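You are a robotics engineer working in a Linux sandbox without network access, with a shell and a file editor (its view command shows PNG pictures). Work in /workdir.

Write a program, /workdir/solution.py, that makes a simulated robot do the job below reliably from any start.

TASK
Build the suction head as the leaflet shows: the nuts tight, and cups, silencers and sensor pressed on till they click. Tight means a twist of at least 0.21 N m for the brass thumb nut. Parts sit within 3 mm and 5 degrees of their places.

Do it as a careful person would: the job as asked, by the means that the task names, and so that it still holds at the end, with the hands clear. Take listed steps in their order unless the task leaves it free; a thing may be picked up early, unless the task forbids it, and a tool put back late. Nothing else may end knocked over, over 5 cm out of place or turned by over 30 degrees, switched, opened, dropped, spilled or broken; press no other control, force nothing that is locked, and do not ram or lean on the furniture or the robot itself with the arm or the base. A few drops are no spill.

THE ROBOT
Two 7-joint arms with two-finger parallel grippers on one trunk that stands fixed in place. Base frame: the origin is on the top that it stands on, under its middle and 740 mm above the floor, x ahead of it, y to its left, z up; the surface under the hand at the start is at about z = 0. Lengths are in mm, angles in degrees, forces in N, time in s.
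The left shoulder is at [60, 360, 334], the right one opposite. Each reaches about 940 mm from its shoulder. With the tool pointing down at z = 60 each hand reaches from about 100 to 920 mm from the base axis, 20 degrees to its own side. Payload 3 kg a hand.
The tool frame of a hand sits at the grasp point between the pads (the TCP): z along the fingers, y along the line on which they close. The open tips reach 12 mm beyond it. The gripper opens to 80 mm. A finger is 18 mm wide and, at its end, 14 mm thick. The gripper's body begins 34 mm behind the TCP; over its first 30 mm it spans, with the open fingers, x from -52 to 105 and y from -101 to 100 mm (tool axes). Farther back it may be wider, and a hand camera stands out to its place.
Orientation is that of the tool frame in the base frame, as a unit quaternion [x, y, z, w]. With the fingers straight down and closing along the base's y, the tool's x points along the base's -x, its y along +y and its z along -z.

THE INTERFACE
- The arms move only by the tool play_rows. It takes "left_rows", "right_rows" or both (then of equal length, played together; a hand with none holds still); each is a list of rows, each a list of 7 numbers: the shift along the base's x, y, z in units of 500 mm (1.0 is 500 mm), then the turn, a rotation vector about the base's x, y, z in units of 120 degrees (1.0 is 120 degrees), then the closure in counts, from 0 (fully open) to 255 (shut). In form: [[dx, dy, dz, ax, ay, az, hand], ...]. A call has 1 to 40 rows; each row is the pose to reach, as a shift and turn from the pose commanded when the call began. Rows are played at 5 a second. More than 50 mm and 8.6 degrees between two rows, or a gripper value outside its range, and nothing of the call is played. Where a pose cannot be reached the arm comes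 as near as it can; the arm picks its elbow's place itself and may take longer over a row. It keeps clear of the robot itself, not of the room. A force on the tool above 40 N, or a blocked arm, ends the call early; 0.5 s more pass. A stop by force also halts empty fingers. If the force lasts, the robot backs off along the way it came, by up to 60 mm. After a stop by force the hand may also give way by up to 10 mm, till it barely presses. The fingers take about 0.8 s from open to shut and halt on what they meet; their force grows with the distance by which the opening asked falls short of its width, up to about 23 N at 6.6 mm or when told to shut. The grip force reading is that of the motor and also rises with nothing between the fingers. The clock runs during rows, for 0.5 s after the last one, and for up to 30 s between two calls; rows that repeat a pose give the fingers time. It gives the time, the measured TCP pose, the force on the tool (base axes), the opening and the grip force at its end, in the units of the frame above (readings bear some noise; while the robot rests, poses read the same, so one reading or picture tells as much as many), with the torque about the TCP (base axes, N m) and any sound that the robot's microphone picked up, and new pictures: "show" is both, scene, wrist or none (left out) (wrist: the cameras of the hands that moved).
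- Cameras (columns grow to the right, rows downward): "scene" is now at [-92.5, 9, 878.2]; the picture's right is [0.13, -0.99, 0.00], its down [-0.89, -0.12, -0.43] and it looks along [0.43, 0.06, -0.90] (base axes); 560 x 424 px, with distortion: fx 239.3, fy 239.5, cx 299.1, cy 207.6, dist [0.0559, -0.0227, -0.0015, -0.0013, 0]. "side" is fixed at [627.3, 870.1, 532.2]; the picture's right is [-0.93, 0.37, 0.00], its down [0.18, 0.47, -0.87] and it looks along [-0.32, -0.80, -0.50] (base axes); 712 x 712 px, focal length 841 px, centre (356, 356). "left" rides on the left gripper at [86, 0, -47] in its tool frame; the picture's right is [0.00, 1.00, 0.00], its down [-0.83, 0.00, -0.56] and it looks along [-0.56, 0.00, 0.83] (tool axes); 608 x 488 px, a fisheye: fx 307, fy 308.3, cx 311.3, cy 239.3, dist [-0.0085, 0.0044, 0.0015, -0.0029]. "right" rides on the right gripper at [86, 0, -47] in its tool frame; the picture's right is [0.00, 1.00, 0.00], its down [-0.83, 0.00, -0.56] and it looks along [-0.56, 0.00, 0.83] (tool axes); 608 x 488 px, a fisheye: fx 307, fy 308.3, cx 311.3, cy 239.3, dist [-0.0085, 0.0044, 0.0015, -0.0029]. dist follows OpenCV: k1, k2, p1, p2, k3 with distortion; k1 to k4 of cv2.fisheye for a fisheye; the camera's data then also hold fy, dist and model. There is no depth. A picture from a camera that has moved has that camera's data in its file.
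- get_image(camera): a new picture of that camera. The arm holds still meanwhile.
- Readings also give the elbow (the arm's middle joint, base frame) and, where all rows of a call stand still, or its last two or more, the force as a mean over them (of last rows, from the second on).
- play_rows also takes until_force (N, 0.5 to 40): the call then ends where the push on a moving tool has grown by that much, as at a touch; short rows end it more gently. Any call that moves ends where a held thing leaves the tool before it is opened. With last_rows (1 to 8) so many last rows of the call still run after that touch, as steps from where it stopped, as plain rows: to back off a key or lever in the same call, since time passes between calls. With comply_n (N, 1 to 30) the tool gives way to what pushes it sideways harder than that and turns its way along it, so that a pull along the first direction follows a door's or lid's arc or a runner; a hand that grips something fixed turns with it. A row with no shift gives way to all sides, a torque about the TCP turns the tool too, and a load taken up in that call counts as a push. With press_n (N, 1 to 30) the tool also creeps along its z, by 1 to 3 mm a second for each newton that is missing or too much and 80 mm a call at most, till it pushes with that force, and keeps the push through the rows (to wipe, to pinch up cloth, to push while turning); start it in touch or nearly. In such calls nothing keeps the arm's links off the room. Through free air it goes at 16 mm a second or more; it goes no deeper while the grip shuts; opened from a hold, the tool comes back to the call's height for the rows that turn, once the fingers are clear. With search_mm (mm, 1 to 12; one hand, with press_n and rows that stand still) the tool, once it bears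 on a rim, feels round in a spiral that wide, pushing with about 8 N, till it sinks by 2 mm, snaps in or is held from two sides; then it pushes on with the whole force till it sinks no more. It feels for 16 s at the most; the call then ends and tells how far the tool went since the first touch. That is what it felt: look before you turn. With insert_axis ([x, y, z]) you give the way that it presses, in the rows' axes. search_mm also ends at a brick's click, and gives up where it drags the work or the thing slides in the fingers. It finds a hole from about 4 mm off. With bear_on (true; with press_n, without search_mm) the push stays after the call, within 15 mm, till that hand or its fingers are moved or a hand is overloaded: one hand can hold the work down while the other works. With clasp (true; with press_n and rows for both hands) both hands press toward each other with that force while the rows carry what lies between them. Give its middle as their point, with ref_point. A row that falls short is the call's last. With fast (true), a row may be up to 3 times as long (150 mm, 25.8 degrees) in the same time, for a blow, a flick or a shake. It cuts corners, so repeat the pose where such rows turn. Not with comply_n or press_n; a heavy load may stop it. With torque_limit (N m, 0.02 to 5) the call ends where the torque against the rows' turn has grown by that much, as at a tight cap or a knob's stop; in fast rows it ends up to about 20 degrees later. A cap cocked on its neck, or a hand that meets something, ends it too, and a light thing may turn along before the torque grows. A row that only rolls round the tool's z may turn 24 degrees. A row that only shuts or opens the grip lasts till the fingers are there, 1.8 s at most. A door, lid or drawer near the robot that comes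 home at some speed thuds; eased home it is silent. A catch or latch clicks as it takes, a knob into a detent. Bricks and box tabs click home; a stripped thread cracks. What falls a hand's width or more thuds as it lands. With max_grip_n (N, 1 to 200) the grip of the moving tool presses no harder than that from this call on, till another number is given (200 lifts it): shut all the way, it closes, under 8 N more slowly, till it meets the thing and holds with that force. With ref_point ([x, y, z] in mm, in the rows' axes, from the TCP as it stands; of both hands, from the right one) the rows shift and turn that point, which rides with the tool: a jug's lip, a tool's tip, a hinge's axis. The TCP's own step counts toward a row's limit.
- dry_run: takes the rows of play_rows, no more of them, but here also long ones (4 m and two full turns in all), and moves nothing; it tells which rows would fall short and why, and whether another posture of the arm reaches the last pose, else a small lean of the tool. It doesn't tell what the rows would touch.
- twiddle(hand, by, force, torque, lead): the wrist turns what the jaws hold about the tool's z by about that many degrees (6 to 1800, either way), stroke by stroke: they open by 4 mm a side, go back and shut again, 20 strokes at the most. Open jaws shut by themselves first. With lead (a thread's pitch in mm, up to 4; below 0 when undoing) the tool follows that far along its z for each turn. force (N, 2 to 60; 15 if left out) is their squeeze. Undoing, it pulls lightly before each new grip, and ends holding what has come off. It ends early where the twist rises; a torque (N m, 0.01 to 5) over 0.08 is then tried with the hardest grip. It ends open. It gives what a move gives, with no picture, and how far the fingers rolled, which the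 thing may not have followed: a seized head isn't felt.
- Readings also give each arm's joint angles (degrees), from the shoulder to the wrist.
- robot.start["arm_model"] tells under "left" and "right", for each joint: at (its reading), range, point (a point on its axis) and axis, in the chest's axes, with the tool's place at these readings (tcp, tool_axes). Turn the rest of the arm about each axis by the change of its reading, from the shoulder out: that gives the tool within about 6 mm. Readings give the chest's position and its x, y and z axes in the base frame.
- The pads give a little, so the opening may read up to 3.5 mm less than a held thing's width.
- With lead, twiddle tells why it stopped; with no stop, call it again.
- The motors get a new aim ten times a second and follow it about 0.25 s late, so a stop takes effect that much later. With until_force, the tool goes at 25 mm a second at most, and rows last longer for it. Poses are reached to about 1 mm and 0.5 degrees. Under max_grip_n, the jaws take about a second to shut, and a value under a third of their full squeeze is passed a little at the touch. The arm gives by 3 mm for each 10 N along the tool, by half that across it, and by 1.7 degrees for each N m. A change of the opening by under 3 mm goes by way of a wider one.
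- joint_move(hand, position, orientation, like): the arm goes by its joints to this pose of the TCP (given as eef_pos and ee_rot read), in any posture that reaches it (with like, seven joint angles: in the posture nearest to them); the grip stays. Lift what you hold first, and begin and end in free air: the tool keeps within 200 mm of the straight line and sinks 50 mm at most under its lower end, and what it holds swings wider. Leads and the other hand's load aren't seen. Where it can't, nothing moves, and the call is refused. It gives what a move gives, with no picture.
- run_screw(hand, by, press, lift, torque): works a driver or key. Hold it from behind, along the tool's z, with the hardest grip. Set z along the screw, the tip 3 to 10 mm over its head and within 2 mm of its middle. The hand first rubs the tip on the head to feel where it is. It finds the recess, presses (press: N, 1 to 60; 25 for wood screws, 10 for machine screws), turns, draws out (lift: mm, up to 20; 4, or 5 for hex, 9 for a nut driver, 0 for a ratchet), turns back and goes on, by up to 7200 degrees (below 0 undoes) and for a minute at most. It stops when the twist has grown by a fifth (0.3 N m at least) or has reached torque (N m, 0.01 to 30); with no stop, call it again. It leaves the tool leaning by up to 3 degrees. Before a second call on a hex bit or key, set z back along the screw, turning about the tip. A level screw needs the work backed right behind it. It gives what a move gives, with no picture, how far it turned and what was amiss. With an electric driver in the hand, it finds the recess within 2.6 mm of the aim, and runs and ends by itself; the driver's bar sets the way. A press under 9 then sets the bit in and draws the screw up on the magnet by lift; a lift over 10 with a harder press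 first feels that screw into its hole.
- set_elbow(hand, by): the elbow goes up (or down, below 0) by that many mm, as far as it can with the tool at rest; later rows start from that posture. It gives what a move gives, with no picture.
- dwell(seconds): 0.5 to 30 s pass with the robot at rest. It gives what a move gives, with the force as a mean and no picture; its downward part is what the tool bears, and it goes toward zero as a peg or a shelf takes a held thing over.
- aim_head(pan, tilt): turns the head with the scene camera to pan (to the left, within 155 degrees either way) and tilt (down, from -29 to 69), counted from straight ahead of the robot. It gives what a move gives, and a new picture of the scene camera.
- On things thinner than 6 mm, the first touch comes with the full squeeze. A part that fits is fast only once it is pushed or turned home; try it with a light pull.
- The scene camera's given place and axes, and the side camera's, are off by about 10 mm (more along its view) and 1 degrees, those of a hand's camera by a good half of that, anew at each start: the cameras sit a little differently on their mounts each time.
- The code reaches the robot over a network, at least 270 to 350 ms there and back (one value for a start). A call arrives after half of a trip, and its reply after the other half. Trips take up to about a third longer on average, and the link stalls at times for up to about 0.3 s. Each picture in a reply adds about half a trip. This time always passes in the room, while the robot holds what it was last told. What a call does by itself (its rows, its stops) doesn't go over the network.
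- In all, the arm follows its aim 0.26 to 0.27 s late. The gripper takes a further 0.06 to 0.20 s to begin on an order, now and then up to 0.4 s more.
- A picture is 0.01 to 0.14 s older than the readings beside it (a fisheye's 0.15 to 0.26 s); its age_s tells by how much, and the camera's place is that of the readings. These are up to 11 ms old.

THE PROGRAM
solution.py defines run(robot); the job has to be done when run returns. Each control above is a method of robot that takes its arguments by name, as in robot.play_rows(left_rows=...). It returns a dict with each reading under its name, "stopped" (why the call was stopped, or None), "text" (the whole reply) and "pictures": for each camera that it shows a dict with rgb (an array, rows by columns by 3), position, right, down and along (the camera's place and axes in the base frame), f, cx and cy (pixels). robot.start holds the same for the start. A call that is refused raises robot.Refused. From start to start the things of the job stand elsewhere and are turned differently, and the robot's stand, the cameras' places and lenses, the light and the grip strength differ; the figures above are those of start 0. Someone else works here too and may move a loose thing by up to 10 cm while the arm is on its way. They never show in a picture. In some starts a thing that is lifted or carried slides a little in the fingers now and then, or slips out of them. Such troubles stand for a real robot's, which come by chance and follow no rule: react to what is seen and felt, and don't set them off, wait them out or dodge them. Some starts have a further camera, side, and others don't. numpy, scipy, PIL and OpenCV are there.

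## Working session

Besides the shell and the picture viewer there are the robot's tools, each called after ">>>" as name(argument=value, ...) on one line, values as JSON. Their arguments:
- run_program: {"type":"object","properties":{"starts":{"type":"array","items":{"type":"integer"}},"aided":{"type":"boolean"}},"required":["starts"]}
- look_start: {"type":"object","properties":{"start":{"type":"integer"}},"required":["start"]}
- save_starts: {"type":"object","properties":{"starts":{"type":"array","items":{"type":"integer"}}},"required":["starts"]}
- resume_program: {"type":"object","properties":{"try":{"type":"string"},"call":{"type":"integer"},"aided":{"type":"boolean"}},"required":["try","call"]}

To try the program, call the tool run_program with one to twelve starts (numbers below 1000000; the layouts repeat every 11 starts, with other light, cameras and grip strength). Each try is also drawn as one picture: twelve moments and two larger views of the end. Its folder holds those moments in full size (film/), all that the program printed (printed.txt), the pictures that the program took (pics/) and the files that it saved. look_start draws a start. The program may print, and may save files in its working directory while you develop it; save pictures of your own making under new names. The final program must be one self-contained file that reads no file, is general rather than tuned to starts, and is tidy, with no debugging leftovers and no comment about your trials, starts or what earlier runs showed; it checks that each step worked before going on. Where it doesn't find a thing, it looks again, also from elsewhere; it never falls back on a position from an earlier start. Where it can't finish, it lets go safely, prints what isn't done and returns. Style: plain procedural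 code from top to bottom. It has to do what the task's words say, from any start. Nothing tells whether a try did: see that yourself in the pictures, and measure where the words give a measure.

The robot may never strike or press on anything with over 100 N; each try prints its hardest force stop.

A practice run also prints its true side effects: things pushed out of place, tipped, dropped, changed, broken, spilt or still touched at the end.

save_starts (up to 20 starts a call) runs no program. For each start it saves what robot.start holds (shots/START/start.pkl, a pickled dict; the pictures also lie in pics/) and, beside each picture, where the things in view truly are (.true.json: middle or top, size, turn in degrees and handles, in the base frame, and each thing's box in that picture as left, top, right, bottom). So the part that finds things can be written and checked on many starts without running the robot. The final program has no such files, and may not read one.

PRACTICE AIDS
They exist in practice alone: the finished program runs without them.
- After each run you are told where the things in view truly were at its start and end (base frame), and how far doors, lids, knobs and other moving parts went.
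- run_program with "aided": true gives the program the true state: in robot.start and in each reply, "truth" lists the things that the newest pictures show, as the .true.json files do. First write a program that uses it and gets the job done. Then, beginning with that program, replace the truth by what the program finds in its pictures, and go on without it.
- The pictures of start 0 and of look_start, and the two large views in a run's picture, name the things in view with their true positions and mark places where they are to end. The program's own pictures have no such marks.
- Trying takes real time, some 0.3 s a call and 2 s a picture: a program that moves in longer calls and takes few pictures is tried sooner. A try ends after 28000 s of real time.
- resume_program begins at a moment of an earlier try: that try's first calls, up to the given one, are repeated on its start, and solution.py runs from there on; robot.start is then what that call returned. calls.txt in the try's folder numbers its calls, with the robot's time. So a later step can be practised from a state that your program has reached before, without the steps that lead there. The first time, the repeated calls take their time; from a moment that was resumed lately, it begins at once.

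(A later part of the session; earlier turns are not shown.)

```bash
cd /workdir; cat src/c_find.py src/d_move.py
```

```text
# ---------------------------------------------------------------- finding the parts

def best_views(views, place, blockers, count):
    """The nearest views that have something around a place in sight."""
    around = np.asarray(place) + np.vstack([ring(0, 0, -6, 12, 4), ring(0, 0, 10, 12, 4)])
    worth = [in_sight(view, around, blockers).mean() / length(view["camera"][:3, 3] - place) for view in views]
    return [views[index] for index in np.argsort(worth)[::-1][:count] if worth[index] > 0]


def ground_at(job, x, y):
    return max([0] + [2 * board[1][2] for board in job["boards"] if distance_to(board, (x, y, 1)) < 0])


def fit_part(kind, views, blockers, start, ground, tilt, spans, rounds):
    def frame_of(numbers):
        return resting_frame(kind, numbers[0], numbers[1], ground, numbers[2], tilt)

    numbers, score = match(kind, views, blockers, frame_of, start, spans, rounds)
    return {"kind": kind, "frame": frame_of(numbers), "numbers": numbers, "ground": ground, "tilt": tilt, "score": score}


def refit(part, views, blockers, span, rounds):
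    turn = span if part["kind"] == "plate" else 3 * span * (part["tilt"] % 180 > 0)
    return fit_part(part["kind"], views, blockers, part["numbers"], part["ground"], part["tilt"], (span, span, turn), rounds)


def fit_round_part(kind, views, blockers, place, ground):
    """The standing, upturned or lying part that best explains the views around a place."""
    x, y = place[:2]
    standing = fit_part(kind, views, blockers, (x, y, 0), ground, 0, (10, 10, 0), 3)
    back = 19 * (kind == "sensor")
    trials = [fit_part(kind, views[:3], blockers, (x, y, 0), ground, 180, (10, 10, 0), 2)]
    for yaw in range(0, 360, 60):
        start = (*apply(frame((x, y, 0), yaw), (-back, 0, 0))[:2], yaw)
        trials.append(fit_part(kind, views[:3], blockers, start, ground, TILT_WHEN_LYING[kind], (12, 12, 35), 2))
    trials = [refit(trial, views, blockers, 4, 2) for trial in sorted(trials, key=lambda trial: -trial["score"])[:2]]
    return max([standing] + trials, key=lambda trial: trial["score"] + 0.04 * (trial["tilt"] == 0))


def round_candidates(job, kind, views, blockers, middle, reach, lift):
    """Fits a part wherever the views show a patch of its colour and size."""
    level = lift + {"cartridge": 22, "silencer": 22, "nut": 12, "cup": 24, "sensor": 40}[kind]
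    largest = {"cartridge": 900, "silencer": 1200, "nut": 900, "cup": 2800, "sensor": 550}[kind]
    spots = []
    for view in views:
        places = blobs(view, kind, level, largest / 10, largest)
        places = places[(np.abs(places[:, :2] - middle).max(1) < reach) & (places[:, 0] > -50) & (places[:, 0] < 800)]
        places = places[~hidden(view["camera"][:3, 3], places, blockers + view["gripper"], -3)]
        spots += [(*place, (view["camera"][2, 3] - level) / length(place - view["camera"][:3, 3]) ** 2) for place in places]
    spots, found = np.reshape(spots, (-1, 4)), []
    while len(spots) and len(found) < 12:
        near = length(spots[:, None, :2] - spots[:, :2]) < 16
        group = near[np.argmax(near @ spots[:, 3])]
        place = np.average(spots[group, :3], axis=0, weights=spots[group, 3] ** 2)
        spots = spots[~group]
        chosen = best_views(views, place, blockers, 5)
        known = any(length(middle_of(part)[:2] - place[:2]) < 25 and part["score"] > SURE for part in found)
        if not known and all(distance_to(solid, place) > 4 for solid in blockers):
            found.append(fit_round_part(kind, chosen, blockers, place, lift or ground_at(job, *place[:2])))
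    return found


def plate_candidates(job, views, blockers, middle, reach):
    """Fits a side plate wherever the views agree on level and upright edges that lie as a plate's do."""
    step, border = 2.5, 30
    grid = table_grid(middle, reach, step)
    normals = np.radians(np.arange(12) * 15)
    level_edges, upright_edges = {}, 0
    for z in (3, 22, 33, 44, 62):
        points, edges, seen = grid + (0, 0, z), 0, 0.3
        for view in views:
            sight = points - view["camera"][:3, 3]
            shades = cv2.GaussianBlur(np.sqrt(sample(view["rgb"], project(view, points)).mean(2, dtype=np.float32) + 10), (0, 0), 0.6)
            slope = cv2.Sobel(shades, -1, 0, 1) + 1j * cv2.Sobel(shades, -1, 1, 0)
            doubled = slope ** 2 / (np.abs(slope) ** 2 + 4)
            weight = cv2.resize(in_sight(view, points[1::3, 1::3], blockers).astype(np.float32), shades.shape[::-1])
            weight = (weight > 0.9) * np.minimum(400 / length(sight), 1) ** 3
            if z not in (3, 62):
                outward = sight[..., 0] + 1j * sight[..., 1]
                doubled = -(doubled * np.exp(-2j * np.angle(outward))).real
                weight = weight * np.abs(outward) / length(sight)
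            edges, seen = edges + weight * doubled, seen + weight
        if z in (3, 62):
            level_edges[z] = [np.pad(np.maximum((edges / seen * np.exp(-2j * normal)).real, 0).astype(np.float32), border)
                              for normal in normals]
        else:
            upright_edges = upright_edges + np.pad(np.maximum(edges / seen, 0).astype(np.float32), border) / 3
    marks = ([(30, y, 62, 0) for y in range(-50, 51, 10)] + [(-32, y, 3, 0) for y in range(-48, 49, 16)]
             + [(x, y, 3, 90) for x in (-25, -10, 5, 20) for y in (56, -56)]
             + [(30, side * y, 33, 0) for y in (8, 18, 34, 44, 56) for side in (1, -1)])
    best, best_yaw = np.zeros(grid.shape[:2], np.float32), np.zeros(grid.shape[:2])
    for yaw in range(0, 360, 4):
        score = 0
        for x, y, z, normal in marks:
            row, column = np.rint(apply(frame(yaw=yaw), (x, y, 0))[:2] / step).astype(int) + border
            edges = level_edges[z][round((yaw + normal) / 15) % 12] if z in level_edges else upright_edges
            score = score + edges[row:row + best.shape[0], column:column + best.shape[1]]
        best_yaw[score > best] = yaw
        best = np.maximum(best, score)
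    found = []
    for _ in range(8):
        peak = np.unravel_index(best.argmax(), best.shape)
        best[length(grid - grid[peak]) < 30] = 0
        chosen = best_views(views, apply(frame(grid[peak], best_yaw[peak]), (30, 0, 50)), blockers, 8)
        for turned in (frame(), frame((60, 0, 0), 180)):
            matrix = frame(grid[peak], best_yaw[peak]) @ turned
            ground = ground_at(job, matrix[0, 3], matrix[1, 3])
            found.append(fit_part("plate", chosen, blockers, (*matrix[:2, 3], yaw_of(matrix)), ground, 0, (6, 6, 4), 3))
    return found


def still_needed(job, kind):
    return sum(seat["kind"] == kind for seat in job["seats"])


def sight_blockers(job):
    return job["fixed"] + [solid for seat in job["filled"] for solid in part_boxes(seat["kind"], seat["frame"])]


def grip_point(part):
    return apply(part["frame"], GRIP_POINT[part["kind"]])


def least_score(part):
    return FOUND - 0.05 * (part["kind"] == "plate") + 0.05 * (part["tilt"] != 0)


def add_parts(job, kind, views, middle, reach, lift=0):
    """Adds what the views show of a kind, near a place, to the known loose parts."""
    blockers = sight_blockers(job)
    if kind == "plate":
        found = plate_candidates(job, views, blockers, middle, reach)
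    else:
        found = round_candidates(job, kind, views, blockers, middle, reach, lift)
    for part in sorted(found, key=lambda part: -part["score"]):
        known = [other for other in job["parts"] if other["kind"] == kind]
        apart = all(length(grip_point(part) - grip_point(other)) > 15 and length(middle_of(part) - middle_of(other)) > 15
                    for other in known)
        free = all(distance_to(solid, grip_point(part) if kind == "plate" else middle_of(part)) > (0 if kind == "plate" else 5)
                   for solid in blockers)
        if part["score"] > least_score(part) and apart and free and len(known) < still_needed(job, kind):
            job["parts"].append(part)


def missing_kinds(job):
    return [kind for kind in HEIGHT if sum(part["kind"] == kind for part in job["parts"]) < still_needed(job, kind)]


# ---------------------------------------------------------------- reach and clearance

def surface_points(boxes, spacing):
    points = []
    for matrix, half, _ in boxes:
        lattice = np.stack(np.meshgrid(*[np.linspace(-h, h, int(np.ceil(2 * h / spacing)) + 1) for h in half]), -1).reshape(-1, 3)
        points.append(apply(matrix, lattice[(np.abs(lattice) > half - 1e-6).any(1)]))
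    return np.vstack(points)


BODY_POINTS = np.vstack([surface_points(gripper_boxes(frame(), 0)[-2:-1], 7), surface_points(
    gripper_boxes(frame(), 0)[-1:] + [box(frame(), (-53, -20), (-19, 19), (-47, -105)),
                                      box(frame(), (66, 108), (-24, 24), (-42, -90)),
                                      box(frame(), (20, 100), (-24, 24), (-55, -105))], 14)])


def hand_points(opening):
    """Points all over a gripper with its camera, in the tool's frame."""
    return np.vstack([surface_points(gripper_boxes(frame(), opening)[:-2], 5), BODY_POINTS])


def part_points(kind):
    if kind == "plate":
        return surface_points(part_boxes(kind, frame()), 10)
    return np.vstack([ring(0, 0, z0 + share * (z1 - z0), r0 + share * (r1 - r0), 16)
                      for z0, r0, z1, r1, _ in SHAPES[kind] for share in np.linspace(0, 1, int((z1 - z0) / 6) + 2)])


def obstacles(job, without=None):
    solids = sight_blockers(job) + job["fittings"] + job["boards"]
    solids += [(matrix @ frame((0, 0, 5)), half + (-22, -22, 4), 0) for matrix, half, _ in job["boards"] if min(half[:2]) > 35]
    return solids + [solid for part in job["parts"] if part is not without for solid in part_boxes(part["kind"], part["frame"])]


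def clearance(poses, points, solids):
    """The least gap, up to 20 mm, that points in the tool's frame keep from the solids over some poses."""
    least = 20.0
    for pose in poses:
        placed = apply(tool_frame(pose), points)
        low, high = placed.min(0) - 20, placed.max(0) + 20
        for solid in solids:
            middle, half = solid[0][:3, 3], np.abs(solid[0][:3, :3]) @ solid[1]
            if (middle + half > low).all() and (middle - half < high).all():
                least = distance_to(solid, placed[placed[:, 2] < middle[2] + half[2] + 20]).min(initial=least)
    return least


def lowest(pose, points):
    return apply(tool_frame(pose), points)[:, 2].min()


def bearing(hand, pose):
    return np.degrees(np.arctan2(pose[1] - SHOULDER[hand][1], pose[0] - SHOULDER[hand][0]))


def wrist_turn(hand, pose):
    """About how far the last joint is from the middle of its range at a pose."""
    return wrap(pose[3] - bearing(hand, pose) + 45 * SIDE[hand])


def awkwardness(hand, pose):
    """A cost for poses near the arm's limits; infinite for those that are surely beyond them."""
    wrist = apply(tool_frame(pose), (0, 0, -210)) - (*SHOULDER[hand], 334)
    if not 240 < length(wrist) < 830 or abs(wrist_turn(hand, pose)) > 160:
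        return np.inf
    return abs(length(wrist) - 470) / 25 + max(abs(length(wrist) - 510) - 190, 0) / 3 + (wrist_turn(hand, pose) / 45) ** 2


def arm_at(model, joints):
    """The joints' points and axes and the tool's frame for some joint angles."""
    matrix, points, axes = frame(), [], []
    for point, axis, change in zip(model["points"], model["axes"], np.radians(joints - model["at"])):
        points.append(apply(matrix, point))
        axes.append(matrix[:3, :3] @ axis)
        step = np.eye(4)
        step[:3, :3] = cv2.Rodrigues(axis * change)[0]
        step[:3, 3] = point - step[:3, :3] @ point
        matrix = matrix @ step
    return np.array(points), np.array(axes), matrix @ model["tool"]


def arm_follows(job, hand, poses):
    """Whether the arm can go from where it is through the poses, with its wrist and forearm clear of things."""
    model, joints = job["arms"][hand], np.array(job["reply"][hand + "_joint angles"])
    solids = job["fixed"][len(stand_boxes()):] + job["fittings"]
    for pose in poses:
        goal = tool_frame(pose)
        for attempt in range(12):
            points, axes, tool = arm_at(model, joints)
            error = np.r_[(goal[:3, 3] - tool[:3, 3]) / 300, cv2.Rodrigues(goal[:3, :3] @ tool[:3, :3].T)[0].ravel()]
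            if length(error) < 0.006:
                break
            jacobian = np.vstack([np.cross(axes, tool[:3, 3] - points).T / 300, axes.T])
            inverse = jacobian.T @ np.linalg.inv(jacobian @ jacobian.T + 1e-3 * np.eye(6))
            drift = np.clip(joints, model["low"] + 15, model["high"] - 15) - joints - joints * (0, 0, 0.2, 0, 0.1, 0, 0)
            joints = joints + np.degrees(inverse @ error) + (attempt == 0) * 0.5 * (drift - inverse @ jacobian @ drift)
            joints = np.clip(joints, model["low"], model["high"])
        else:
            return False
        links = np.vstack([apply(goal, [(0, 0, -140), (0, 0, -200), (0, 0, -240)]), np.linspace(points[3], points[5], 6),
                           points[5] + 60 * axes[5], points[5] - 60 * axes[5]])
        if links[:, 2].min() < 65 or any(distance_to(solid, links).min() < 60 for solid in solids):
            return False
    return True


# ---------------------------------------------------------------- paths

def shifted(pose, offset):
    return np.asarray(pose, float) + np.r_[offset, 0, 0]


def backed_off(pose, distance):
    return shifted(pose, -distance * tool_frame(pose)[:3, 2])


def straight(start, end, step=25.0):
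    """The poses after start on the direct way to end."""
    change = np.asarray(end, float) - start
    change[3] = wrap(change[3])
    count = int(max(length(change[:3]) / step, length(change[3:]) / 7.5)) + 1
    return [start + change * index / count for index in range(1, count + 1)]


def swing(hand, start, end):
    """The poses after start on the way to end that keeps off the shoulder and within the wrist's range."""
    poses = np.linspace(start, end, 400)
    outward = poses[:, :2] - SHOULDER[hand]
    radii = length(outward)
    poses[:, :2] += outward * (np.maximum(radii, np.minimum(np.linspace(radii[0], radii[-1], 400), 340)) / radii - 1)[:, None]
    poses[:, 3] = np.linspace(wrist_turn(hand, start), wrist_turn(hand, end), 400) + bearing(hand, poses.T) - 45 * SIDE[hand]
    changes = np.diff(poses, axis=0)
    rows = np.r_[0, np.cumsum(np.maximum(length(changes[:, :3]) / 40, length(changes[:, 3:]) / 7.5))]
    return list(poses[np.searchsorted(rows, np.linspace(0, rows[-1], int(rows[-1]) + 2)[1:]).clip(0, 399)])


def route(hand, start, end, points, solids):
    """A clear way up, across and down from start to end for points in the tool's frame, or None."""
    start, end = np.asarray(start, float), np.asarray(end, float)
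    hub = np.array([380, 100 * SIDE[hand], 330])
    for floor, by_hub in ((85, False), (115, False), (145, False), (200, False), (145, True), (290, True)):
        first, last = (shifted(pose, (0, 0, max(floor - lowest(pose, points), 0))) for pose in (start, end))
        corners = [first] + [np.r_[hub, first[3:]], np.r_[hub, last[3:]]] * by_hub + [last]
        across = [pose for here, there in zip(corners, corners[1:]) for pose in swing(hand, here, there)]
        up = straight(start, first) + [first] if first[2] > start[2] else []
        down = [last] + straight(last, end) if last[2] > end[2] else []
        needed = 15 if floor < 145 else max(min(15, clearance([first, last], points, solids) - 1), 1)
        if clearance(across, points, solids) > needed and clearance(up + down, points, solids) > 0.5:
            return up + across + down
    return None


def look_pose(target, distance, yaw, slant):
    """The pose from which the hand's camera looks at a target, at a slant from straight down."""
    pose = np.array([0, 0, 0, yaw, CAMERA_LEAN - slant])
    return shifted(pose, target - apply(tool_frame(pose) @ CAMERA_ON_TOOL, (0, 0, distance)))


# ---------------------------------------------------------------- moving

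def pose_now(job, hand):
    tool = measured_tool(job["reply"], hand)
    return np.array([*tool[:3, 3], yaw_of(tool), wrap(tilt_of(tool) - 180)])


def closure(opening):
    return int(round(255 * (1 - np.clip(opening, 0, 80) / 80)))


def rows_for(job, hand, poses):
    now, rows, last = measured_tool(job["reply"], hand), [], np.zeros(3)
    for pose in poses:
        turn = Rotation.from_matrix(tool_frame(pose)[:3, :3] @ now[:3, :3].T).as_rotvec(degrees=True)
        last = turn - 360 * turn / length(turn) if length(turn - last) > 180 else turn
        rows.append([*((pose[:3] - now[:3, 3]) / 500).tolist(), *(last / 120).tolist(), closure(job["opening"][hand])])
    return rows


def play(job, **arguments):
    job["reply"] = job["robot"].play_rows(**arguments)
    job["sounds"] += " " + str(job["reply"].get("heard", ""))
    return job["reply"]["stopped"]


def move(job, hand, poses, look=False, **options):
    """Takes a hand through poses, and a picture at their end if asked. Returns why it was stopped, or None."""
    poses = list(poses) + [poses[-1]] * (2 * look)
    while poses:
        rows = list(itertools.takewhile(lambda row: length(np.array(row[3:6])) < 1.45, rows_for(job, hand, poses[:40])))
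        poses = poses[len(rows):]
        stopped = play(job, show="wrist" if look and not poses else "none", **{hand + "_rows": rows}, **options)
        if stopped:
            return stopped
    return None


def move_to(job, hand, pose, step=25.0, **options):
    return move(job, hand, straight(pose_now(job, hand), pose, step), **options)


def set_grip(job, hand, opening):
    """Opens or shuts the jaws in place and returns the opening that they come to."""
    job["opening"][hand] = opening
    play(job, **{hand + "_rows": [[0, 0, 0, 0, 0, 0, closure(opening)]] * 2})
    return job["reply"][hand + "_opening"]


def view_now(job, hand):
    if hand not in job["reply"]["pictures"]:
        job["reply"] = dict(job["reply"], pictures=job["robot"].get_image(camera=hand)["pictures"])
    return make_view(job["reply"], hand, job["mounts"][hand])


def has_arrived(job, hand, pose, within):
    return length(pose_now(job, hand)[:3] - pose[:3]) < within and length(wrap(pose_now(job, hand)[3:] - pose[3:])) < 4


def travel(job, hand, pose, look=False):
    """Takes an empty hand to a pose by a clear way, and tells whether it got there."""
    way = route(hand, pose_now(job, hand), pose, hand_points(job["opening"][hand]), obstacles(job))
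    return bool(way) and arm_follows(job, hand, way) and not move(job, hand, way, look) and has_arrived(job, hand, pose, 10)


def park(job, hand):
    if not has_arrived(job, hand, np.array(PARKED[hand]), 20) and not travel(job, hand, np.array(PARKED[hand])):
        here = pose_now(job, hand)
        above = shifted(here, (0, 0, max(320 - here[2], 0)))
        if not move_to(job, hand, above, until_force=10):
            move(job, hand, swing(hand, pose_now(job, hand), np.array(PARKED[hand])))


def other_hand(hand):
    return HANDS[hand == "left"]


# ---------------------------------------------------------------- looking around

def look_with_both(job, poses):
    """Moves both hands together, high above everything, and returns their views from there."""
    ways = {hand: swing(hand, pose_now(job, hand), np.array(poses[hand])) for hand in HANDS}
    count = max(len(way) for way in ways.values()) + 2
    play(job, show="wrist", **{hand + "_rows": rows_for(job, hand, (way + [way[-1]] * count)[:count]) for hand, way in ways.items()})
    return [view_now(job, hand) for hand in HANDS]


def look_from(job, hand, poses):
    park(job, other_hand(hand))
    job["opening"][hand] = 80
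    return [view_now(job, hand) for pose in poses if travel(job, hand, pose, look=True)]


def overview_poses(x, y, height):
    return {hand: look_pose((x, y * SIDE[hand], 0), height, 0, 0) for hand in HANDS}


def survey(job):
    """Finds the manifold, calibrates the hand cameras on it and maps the table. Tells whether that worked."""
    far = [view_now(job, hand) for hand in HANDS]
    for x, y, height in ((380, 330, 450), (330, 200, 500), (480, 420, 480)):
        near = look_with_both(job, overview_poses(x, y, height))
        guess = guess_manifold(near)
        if guess is None:
            continue
        base = frame((guess[0], guess[1], 0), guess[2])
        job["fixed"] = stand_boxes() + manifold_boxes(base) + part_boxes("leaflet", base @ frame((150, 0, 0)))
        far += look_with_both(job, PARKED)
        for hand in HANDS:
            side = SIDE[hand]
            poses = [look_pose(apply(base, (along, side * aside, 60)), distance, side * yaw, slant) for along, aside, distance, yaw, slant
                     in ((-10, 0, 280, 20, 28), (-20, 0, 230, -35, 0), (10, 0, 280, -150, 28), (0, 110, 290, -90, 38))]
            near += look_from(job, hand, poses + [look_pose((330, 330 * side, 0), 330, -50 * side, 0)])
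        if all(sum(view["hand"] == hand for view in near) >= 4 for hand in HANDS):
            base, job["mounts"], misfit = calibrate(near, guess)
            if misfit < 0.8:
                break
        for hand in HANDS:
            park(job, hand)
    else:
        return False
    views = [dict(view, camera=camera_frame(view["tool"], job["mounts"][view["hand"]])) for view in far + near]
    job["base"] = base
    job["fixed"] = stand_boxes() + manifold_boxes(base) + find_leaflet(views, base)
    job["fittings"] = ([post(base, x, y, 9.5, (58, 65)) for x, y in NIPPLES] + [post(base, x, y, 4, (65, 77)) for x, y in NIPPLES]
                       + [post(base, x, y, 4, (58, 72)) for x, y in STUDS])
    job["boards"] = find_boards(views, base, job["fixed"])
    for seat, (_, x, y, z, yaw) in zip(job["seats"], SEATS):
        seat["frame"] = base @ frame((x, y, z), yaw)
    for kind in HEIGHT:
        add_parts(job, kind, views, base[:2, 3], 660)
    return True


def views_around(job, place, count, slant):
    """Fresh views of a place from different sides, by the hand that is nearer."""
    hand = min(HANDS, key=lambda hand: abs(length(place[:2] - SHOULDER[hand]) - 480) + 150 * has_arrived(job, hand, np.array(PARKED[hand]), 20))
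    views, sides = [], []
    poses = [look_pose((place[0], place[1], 20), distance, yaw, slant) for distance in (240, 340) for yaw in range(0, 360, 30)]
    poses = [pose for pose in poses if awkwardness(hand, pose) < np.inf]
    while poses and len(views) < count:
        turn = wrist_turn(hand, pose_now(job, hand))
        poses.sort(key=lambda pose: abs(wrist_turn(hand, pose) - turn) + 2 * pose[2])
        pose = poses.pop(0)
        if all(abs(wrap(pose[3] - side)) > 80 for side in sides):
            seen = look_from(job, hand, [pose])
            views, sides = views + seen, sides + [pose[3]] * len(seen)
    return views


def look_again(job, kind, place):
    """Looks afresh at the loose parts around a place."""
    views = views_around(job, place, 3, 25)
    blockers = sight_blockers(job)
    for part in list(job["parts"]):
        if length(middle_of(part)[:2] - place[:2]) < 150 and sum(in_sight(view, grip_point(part), blockers) for view in views) > 1:
            if refit(part, views, blockers, 1.5, 1)["score"] < least_score(part):
                forget(job, part)
    for lift in (0, MANIFOLD_TOP):
        for lacking in missing_kinds(job):
            add_parts(job, lacking, views, place[:2], 220, lift)


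def search_everywhere(job, kind):
    """Goes over the whole table, and looks under the manifold's edges, till no part of a kind is lacking."""
    base = job["base"]
    for x, y, slant in ((-170, 0, 25), (0, 160, 50), (0, -160, 50), (90, 0, 40), (-60, 0, 50), (0, 430, 25), (0, -430, 25)):
        if kind in missing_kinds(job):
            place = apply(base, (x, y, 0))
            views = views_around(job, place, 3, slant)
            for lift in (0, MANIFOLD_TOP):
                for lacking in missing_kinds(job):
                    add_parts(job, lacking, views, place[:2], 350, lift)


def forget(job, part):
    job["parts"] = [other for other in job["parts"] if other is not part]
```

```bash
cd /workdir; cat src/e_plan.py dev/lib.py dev/t12.py dev/t11.py dev/ed.py dev/base0.py
```

```text
# ---------------------------------------------------------------- planning how to carry a part

def grips_on(part):
    """The ways to lay the pads on a part, as (cost, pose, whether the part is then held squarely)."""
    kind, heading = part["kind"], yaw_of(part["frame"])
    lying = part["tilt"] % 180 != 0
    point, depth = grip_point(part), GRIP_DEPTH[kind]
    if kind == "plate":
        ways = [(abs(aside) / 3 + 3 * extra, apply(part["frame"], (30, aside, 54)), heading + turn, pitch, extra, extra < 10)
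                for turn in (90, -90) for pitch in (0, 15, -15, 30) for aside in (0, 26, -26, 48, -48) for extra in (0, 8, 16.5)]
    elif lying:
        ways = [(extra, point, heading + turn, pitch, extra, True)
                for turn in (90, -90) for pitch in range(-30, 56, 5) for extra in (-3, 1, 5, 9)[kind != "cup":]]
        ways += [(10 + extra, middle_of(part), heading + turn, pitch, extra, False)
                 for turn in (0, 180) for pitch in (0, 20, -20, 35, 50) for extra in (2, 7)]
    else:
        pitches = (0, 10, -10, 20, -20, 30, 40, 50) if part["tilt"] == 0 else (0, -15, -25, 25, 35, 45, 55)
        ways = [(2 * abs(extra - depth), point, yaw, pitch, extra, True)
                for yaw in range(0, 360, 15) for pitch in pitches for extra in sorted({depth, min(depth + 8, 9)})]
    return [(cost, backed_off(np.array([*at, yaw, pitch]), extra), square) for cost, at, yaw, pitch, extra, square in ways]


def clear_grips(part, solids):
    """The grips on a part for which the open hand has room."""
    kind, grips, hands = part["kind"], [], {}
    solids = [solid for solid in solids if distance_to(solid, middle_of(part)) < 220]
    surface = part_points(kind)
    for cost, pose, square in grips_on(part):
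        held = np.linalg.inv(tool_frame(pose)) @ part["frame"]
        points = apply(held, surface)
        width = 2 * np.abs(points[(np.abs(points[:, 0]) < 10) & (points[:, 2] < 13), 1]).max(initial=2)
        for slack in (16, 8):
            opening = round(width + slack)
            if opening not in hands:
                hands[opening] = hand_points(opening)
            room = clearance([pose], hands[opening], solids) if lowest(pose, hands[opening]) > 1.5 else 0
            if 2 < room < 20 and pose[4]:
                room = min(room, clearance([backed_off(pose, back) for back in (15, 30, 50)], hands[opening], solids))
            if room > (6 if slack > 8 else 2):
                grips.append({"cost": cost + 150 / room + (16 - slack) / 2, "pose": pose, "square": square, "held": held,
                              "width": width, "opening": opening})
                break
    return grips


def carried_points(kind, grip):
    return np.vstack([hand_points(grip["width"]), apply(grip["held"], part_points(kind))])


def way_out(part, grip, solids):
    """The poses that free a gripped part from under any overhang and lift it, or None."""
    pose, load, hand = grip["pose"], apply(grip["held"], part_points(part["kind"])), hand_points(grip["width"])
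    solids = [solid for solid in solids if distance_to(solid, pose[:3]) < 260]
    raised = shifted(pose, (0, 0, 4))
    least = min(clearance([raised], load, solids) - 0.5, 4)
    for slide in (0, 12, 25, 45, 70, 95):
        ways = []
        for direction in range(0, 360, 30) if slide else [0]:
            aside = shifted(raised, apply(frame(yaw=direction), (slide, 0, 0)))
            level, lift = straight(raised, aside, 12), straight(aside, shifted(aside, (0, 0, 65)), 17)
            room = clearance(lift, load, solids)
            if room > 4 and clearance(level, load, solids) > least and clearance(level + lift, hand, solids) > 1.5:
                ways.append((room, [raised] + (level + [aside]) * bool(slide) + lift))
        if ways:
            return max(ways, key=lambda way: way[0])[1]
    return None


def pitch_for(kind, held, tilt):
    """The hand's pitch at which a held part has a tilt about the line that the jaws close on."""
    return wrap(tilt - 180 - np.degrees(np.arctan2(held[0, 2], held[2, 2])))


def seated_pose(held, seat, yaw):
    """The hand's pose when the part that it holds is in a seat. Only a round part leaves the yaw free."""
    pose = np.array([0, 0, 0, 0, pitch_for(seat["kind"], held, 0)])
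    pose[3] = yaw_of(seat["frame"]) - yaw_of(tool_frame(pose) @ held) if seat["kind"] == "plate" else yaw
    return shifted(pose, seat["frame"][:3, 3] - (tool_frame(pose) @ held)[:3, 3])


def set_down_pose(kind, held, spot, yaw, pitch):
    pose = np.array([0, 0, 0, yaw, pitch], float)
    points = apply(tool_frame(pose) @ held, part_points(kind))
    return shifted(pose, np.r_[spot[:2] - points.mean(0)[:2], -points[:, 2].min()])


def stud_yaw(job, seat):
    """The hand's yaw over a stud with the jaws along the side plate's wall and the camera on its inner side."""
    return yaw_of(job["base"]) + 90 * np.sign(local(job["base"], seat["frame"][:3, 3])[1])


def free_spots(job, hand, part, solids):
    """Roomy places on the table, the handiest first."""
    grid = table_grid(job["base"][:2, 3], 540, 20).reshape(-1, 3)
    room = np.min([distance_to(solid, grid + (0, 0, z)) for solid in solids for z in (5, 50)], axis=0)
    cost = (length(grid - middle_of(part)) / 8 + np.abs(length(grid[:, :2] - SHOULDER[hand]) - 480) / 4 - np.minimum(room, 130)
            + 1e6 * ((room < 60) | (grid[:, 0] < 120) | (grid[:, 0] > job["base"][0, 3] + 280)))
    spots = []
    while cost.min() < 1e5 and len(spots) < 3:
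        spots.append(grid[cost.argmin()])
        cost[length(grid - spots[-1]) < 100] = 1e6
    return spots


def purposes(part, grip, seat):
    """What a grip is good for, as (cost, the hand's pitch at the end, the seat or None for the table)."""
    kind, pitch, held = part["kind"], grip["pose"][4], grip["held"]
    options = [(120 + abs(pitch) / 2 + 40 * (part["tilt"] != 0), pitch, None)]
    if not grip["square"]:
        return options
    if part["tilt"] == 0:
        if seat and abs(pitch) <= (0 if kind == "nut" else 20):
            options.append((abs(pitch), pitch, seat))
        return options
    for tilt in (0, 7, -7) if part["tilt"] != 180 else (100, -100, 110, -110):
        end = pitch_for(kind, held, tilt)
        if -45 < end < 72:
            options.append((max(abs(pitch - 8), abs(end - 8)) / 2 + abs(tilt) % 100, end, None))
    return options


def endings(job, hand, kind, grip, pitch, seat, spots, solids):
    """The poses, handiest first, at which the hand could let go of a part in its seat or on the table."""
    if seat:
        yaws = {"plate": [0], "nut": [stud_yaw(job, seat)]}.get(kind, range(0, 360, 15))
        poses = [(0, seated_pose(grip["held"], seat, yaw)) for yaw in yaws]
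    else:
        poses = [(10 * rank, set_down_pose(kind, grip["held"], spot, yaw, pitch))
                 for rank, spot in enumerate(spots) for yaw in range(0, 360, 30)]
    ranked, points = [], hand_points(grip["width"] + 9)
    for cost, pose in poses:
        cost += awkwardness(hand, pose) + abs(wrist_turn(hand, pose) - wrist_turn(hand, grip["pose"])) / 15
        if cost < np.inf and lowest(pose, points) > 2:
            room = 20 if kind == "nut" and seat else clearance([pose], points, solids)
            if room > 2:
                ranked.append((cost + 100 / room, pose))
    return [pose for _, pose in sorted(ranked, key=lambda entry: entry[0])]


def above_end(kind, end, seat):
    return shifted(end, (0, 0, ENTRY[kind] + 6 if seat else 15))


def plans(job, part, seat):
    """Yields ways to bring a part to a seat, or else a step nearer to it (upright, or into the open), best first."""
    kind, solids = part["kind"], obstacles(job, part)
    options = []
    for grip in clear_grips(part, solids):
        for hand in HANDS:
            now = pose_now(job, hand)
            cost = (grip["cost"] + awkwardness(hand, grip["pose"]) + 4 * has_arrived(job, hand, np.array(PARKED[hand]), 20)
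                    + abs(wrist_turn(hand, grip["pose"]) - wrist_turn(hand, now)) / 15
                    + sum(25 for failed in job["failed"] if length(failed[:3] - grip["pose"][:3]) < 20
                          and length(wrap(failed[3:] - grip["pose"][3:])) < 25))
            for extra, pitch, goal in purposes(part, grip, seat):
                reach = awkwardness(hand, np.r_[goal["frame"][:3, 3], bearing(hand, goal["frame"][:, 3]) - 45 * SIDE[hand], 0]) if goal else 0
                options.append((cost + extra + reach, hand, grip, pitch, goal))
    spots, setbacks = {}, {}
    for cost, hand, grip, pitch, goal in sorted(options, key=lambda option: option[0]):
        sort = (hand, round(grip["pose"][4]), round(pitch), goal is None)
        if cost == np.inf or setbacks.get(sort, 0) >= 4:
            continue
        setbacks[sort] = setbacks.get(sort, 0) + 1
        if goal is None and hand not in spots:
            spots[hand] = free_spots(job, hand, part, solids)
        ends = endings(job, hand, kind, grip, pitch, goal, spots.get(hand), solids)
        hover = backed_off(grip["pose"], 50)
        approach = ends and route(hand, pose_now(job, hand), hover, hand_points(grip["opening"]), obstacles(job))
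        if not approach or not arm_follows(job, hand, approach + [grip["pose"]]):
            continue
        out = way_out(part, grip, solids)
        for end in ends[:3 if goal else 10] if out else []:
            carry = route(hand, out[-1], above_end(kind, end, goal), carried_points(kind, grip), solids)
            whole = carry and approach + [grip["pose"]] + out + carry + [end, backed_off(end, 45)]
            if whole and arm_follows(job, hand, whole):
                yield {"hand": hand, "part": part, "seat": goal, "grip": grip, "approach": approach, "out": out + carry,
                       "end": end, "whole": whole, "cost": cost}
                break


import glob,pickle,time,sys,os
for _f in sorted(glob.glob('/workdir/src/[a-y]_*.py')): exec(compile(open(_f).read(),_f,'exec'))
np.set_printoptions(suppress=True,precision=2,linewidth=200)
from mont import mont
TRUE={0:(365,0),1:(365,200),2:(315,50),3:(365,0),4:(365,100),5:(365,0),6:(315,-100),7:(365,0),8:(365,-100),9:(365,-100),10:(365,-200),11:(365,0)}
KIND={'slotted side plate':'plate','ejector cartridge':'cartridge','suction cup':'cup','brass thumb nut':'nut','silencer':'silencer','carton sensor':'sensor'}
def load3(s,mounts=None):
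    L=pickle.load(open(f'/workdir/runs/003_start{s}/log.pkl','rb'));V=[];tr={}
    for t,r in L:
        for h in HANDS:
            if h in r['pictures']: V.append(dict(make_view(r,h,np.zeros(6) if mounts is None else mounts[h]),tag=t))
        for x in r.get('truth',[]): tr[(x['name'],tuple(np.round(np.array(x['centre'])/5)))]=x
    return V,list(tr.values())
def draw(view,things,blockers=[],scale=1):
    im=cv2.resize(np.ascontiguousarray(view['rgb'][...,::-1]),None,fx=scale,fy=scale,interpolation=cv2.INTER_CUBIC)
    for k,m in things:
        p,_,s=outline(k,local(m,view['camera'][:3,3]));p=apply(m,p);ok=in_sight(view,p,blockers)
        for u,g in zip(project(view,p[ok]),s[ok]): cv2.circle(im,tuple(np.rint((u+.5)*scale-.5).astype(int)),1 if scale>1 else 0,(0,255,0) if g else (0,255,255),-1)
    return im
def crop(view,things,blockers=[],size=300,mm=45):
    k,m=things[0];c=apply(m,(0,0,HEIGHT[k]/2));u=project(view,c);r=(mm*2 if k=='plate' else mm)*view['f']/length(c-view['camera'][:3,3]);sc=size/2/r
    im=draw(view,things,blockers,sc);return cv2.getRectSubPix(im,(size,size),tuple(float(a) for a in u*sc))
SEN={1:(407,-228),2:(396,-18),3:(421,-440),4:(155,-91),5:(529,-139),6:(430,-430),7:(240,-58),8:(262,-163),9:(532,-261),10:(458,-294),11:(232,-252)}
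def arm_models(st):
    return {h:{"at":np.array(m["at"]),"low":np.array(m["range"])[:,0],"high":np.array(m["range"])[:,1],"points":np.array(m["point"])+st["chest position"],"axes":np.array(m["axis"]),"tool":measured_tool(st,h)} for h,m in st["arm_model"].items()}
def mkpart(k,x,y,g=0,yaw=0,tilt=0): return dict(kind=k,frame=resting_frame(k,x,y,g,yaw,tilt),numbers=np.array([x,y,yaw]),ground=g,tilt=tilt,score=1)
from lib import *
J=pickle.load(open('jobs2.pkl','rb'))
for s in map(int,sys.argv[1].split(',')):
    job=J[s];T0=time.time();base=job['base']
    for kind in HEIGHT:
        while still_needed(job,kind):
            parts=sorted([p for p in job['parts'] if p['kind']==kind],key=lambda p:-p['frame'][1,3]);seat=max([q for q in job['seats'] if q['kind']==kind],key=lambda q:q['frame'][1,3])
            part=parts[0]
            for it in range(4):
                t=time.time();plan=next(plans(job,part,seat),None);dt=time.time()-t
                d='%d %s %s rel %s t%d y%d %.1fs '%(s,kind,middle_of(part).round(),local(base,middle_of(part))[:2].round(),part['tilt'],yaw_of(part['frame']),dt)
                if plan is None: print(d,'NO PLAN',len(clear_grips(part,obstacles(job,part))));break
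                if plan['cost']>45 or not plan['seat'] or plan['grip']['pose'][4] or dt>5: print(d,plan['hand'][0],'cost %d'%plan['cost'],'grip',plan['grip']['pose'][2:].round(),'slide',(plan['out'][5]-plan['grip']['pose'])[:2].round(),'end',plan['end'].round(),'seat' if plan['seat'] else 'table',flush=True)
                if plan['seat']: break
                m=tool_frame(plan['end'])@plan['grip']['held'];forget(job,part);c=apply(m,(0,0,HEIGHT[kind]/2));up=m[2,2]>0.9
                part=mkpart(kind,c[0],c[1],0,yaw_of(m) if up else np.degrees(np.arctan2(m[1,2],m[0,2])),0 if up else TILT_WHEN_LYING[kind]);job['parts'].append(part)
            forget(job,part);job['seats']=[q for q in job['seats'] if q is not seat];job['filled'].append(seat)
    print(s,'total %.0f'%(time.time()-T0))
from lib import *
J=pickle.load(open('jobs.pkl','rb'))
for s in range(1,12):
    job=J[s];V,tr=load3(s,job['mounts']);base=job['base']
    L=pickle.load(open(f'/workdir/runs/003_start{s}/log.pkl','rb'))
    job.update(parts=[],filled=[],failed=[],seats=[dict(kind=k,frame=base@frame((x,y,z),yaw)) for k,x,y,z,yaw in SEATS],arms=arm_models(L[0][1]),reply={k:v for k,v in L[2][1].items() if k!='pictures'})
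    job["fittings"] = ([post(base, x, y, 9.5, (58, 65)) for x, y in NIPPLES] + [post(base, x, y, 4, (65, 77)) for x, y in NIPPLES]+ [post(base, x, y, 4, (58, 72)) for x, y in STUDS])
    job['fixed']=stand_boxes()+manifold_boxes(base)+job['leaf']
    for k in HEIGHT: add_parts(job,k,V,base[:2,3],660)
    bad=[(p['kind'],middle_of(p),p['score']) for p in job['parts'] if p['kind']!='sensor' and min(length(middle_of(p)-x['centre']) for x in tr if KIND.get(x['name'])==p['kind'])>3]
    print(s,missing_kinds(job),bad,flush=True)
pickle.dump(J,open('jobs2.pkl','wb'))
def sub(p,a,b):
    p='/workdir/src/'+p; s=open(p).read(); assert s.count(a)==1,(p,s.count(a),a); open(p,'w').write(s.replace(a,b))
def fn(p,name,new):
    import re
    p='/workdir/src/'+p; s=open(p).read(); i=s.index('def %s('%name) if s.startswith('def %s('%name) else s.index('\ndef %s('%name)+1
    m=re.search(r'\n\n\n',s[i:]); j=i+m.end() if m else len(s)
    open(p,'w').write(s[:i]+(new.strip('\n')+'\n\n\n' if new else '')+s[j:])
import numpy as np, pickle, time, cv2
from scipy.spatial.transform import Rotation as Rot
DOWN=np.diag([-1.,1.,-1.])
S={'cmd':{},'r':None,'grip':{'left':0,'right':0},'log':[]}
def say(*a): print(*a,file=open('log.txt','a'))
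def rz(a): return Rot.from_euler('z',a,degrees=True).as_matrix()
def ry(a): return Rot.from_euler('y',a,degrees=True).as_matrix()
def rx(a): return Rot.from_euler('x',a,degrees=True).as_matrix()
def ori(yaw=0,pitch=0,roll=0): return rz(yaw)@DOWN@ry(pitch)@rx(roll)
def pose(h):
    r=S['r']; return np.array(r[h+'_eef_pos'],float),Rot.from_quat(r[h+'_ee_rot']).as_matrix()
def note(r,tag=''):
    r['cmd']=dict(S.get('cmd',{})); S['r']=r; S['log'].append((tag,r)); return r
def go(robot,targets,step=40,turn=8,tag='',hold=0,**kw):
    d={}
    n=1
    for h,(p,R) in targets.items():
        p0,R0=S.setdefault('cmd',{}).get(h) or pose(h); S['cmd'][h]=(np.array(p,float),R)
        dp=np.array(p,float)-p0; dr=Rot.from_matrix(R@R0.T).as_rotvec(degrees=True)
        d[h]=(dp,dr); n=max(n,int(np.ceil(np.linalg.norm(dp)/step)),int(np.ceil(np.linalg.norm(dr)/turn)))
    a={h+'_rows':[list(dp*min(i,n)/n/500)+list(dr*min(i,n)/n/120)+[S['grip'][h]] for i in range(1,n+1+hold)] for h,(dp,dr) in d.items()}
    t=time.time()
    r=note(robot.play_rows(**a,**kw),tag)
    for h,(p,R) in targets.items():
        p1,R1=pose(h)
        say(tag,h,'t %.1f real %.1f'%(r['time_s'],time.time()-t),'pos',p1,'err',np.round(p1-p,2),np.round(Rot.from_matrix(R1@R.T).as_rotvec(degrees=True),2),'q',r[h+'_joint angles'],'F',r[h+'_ft_force'],'open',r[h+'_opening'],r['stopped'])
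    return r
def save(): pickle.dump(S['log'],open('log.pkl','wb'))
def lookpose(target,dist,yaw,tilt=0):
    R=ori(yaw,34.26-tilt)
    al=R@np.array([-0.563,0,0.8264])
    return np.array(target,float)-al*dist-R@np.array([86,0,-47.]),R
SKIP=('time_s','chest','head','left_','right_','left joints','right joints')
def brief(r,h,tag):
    extra=[l for l in r['text'].split('\n') if not l.startswith(SKIP) or 'sound' in l]
    R=pose(h)[1]
    say(tag,'t',r['time_s'],r[h+'_eef_pos'],np.round(Rot.from_matrix(R@DOWN.T).as_rotvec(degrees=True),1),'F',r[h+'_ft_force'],'M',r[h+'_moment'],'op',r[h+'_opening'],r[h+'_finger_force'],'|',(r['stopped'] or '')[11:80],[e for e in extra if not e.startswith('stop')],[(t['name'][-6:],t['centre'],t['yaw'],t['tilt']) for t in r.get('truth',[]) if r['pictures'] and np.linalg.norm(np.array(t['centre'])-r[h+'_eef_pos'])<35])
def mv(robot,h,p,R=None,w=None,tag='',**kw):
    if w is not None: S['grip'][h]=int(round(255*(1-w/80)))
    c=S['cmd'].get(h) or pose(h)
    global say
    s0=say; say=lambda *a:0
    r=go(robot,{h:(c[0] if p is None else p,c[1] if R is None else R)},tag=tag,**kw); say=s0
    if r['stopped'] or 'press_n' in kw: S['cmd'][h]=pose(h)
    brief(r,h,tag); return r
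def tw(robot,h,**kw):
    r=note(robot.twiddle(hand=h,**kw),'tw'); S['cmd'][h]=pose(h); S['grip'][h]=int(round(255*(1-r[h+'_opening']/80))); brief(r,h,'tw %s'%kw); return r
def pick(robot,h,xy,z,R,w,tag):
    mv(robot,h,(*xy,150),R,w,tag+' above'); mv(robot,h,(*xy,z+45),tag='pre',hold=2,show='wrist'); mv(robot,h,(*xy,z),step=12,tag='down'); mv(robot,h,None,w=0,hold=2,tag='shut'); mv(robot,h,(*xy,170),step=25,tag='lift',hold=2,show='wrist')
```

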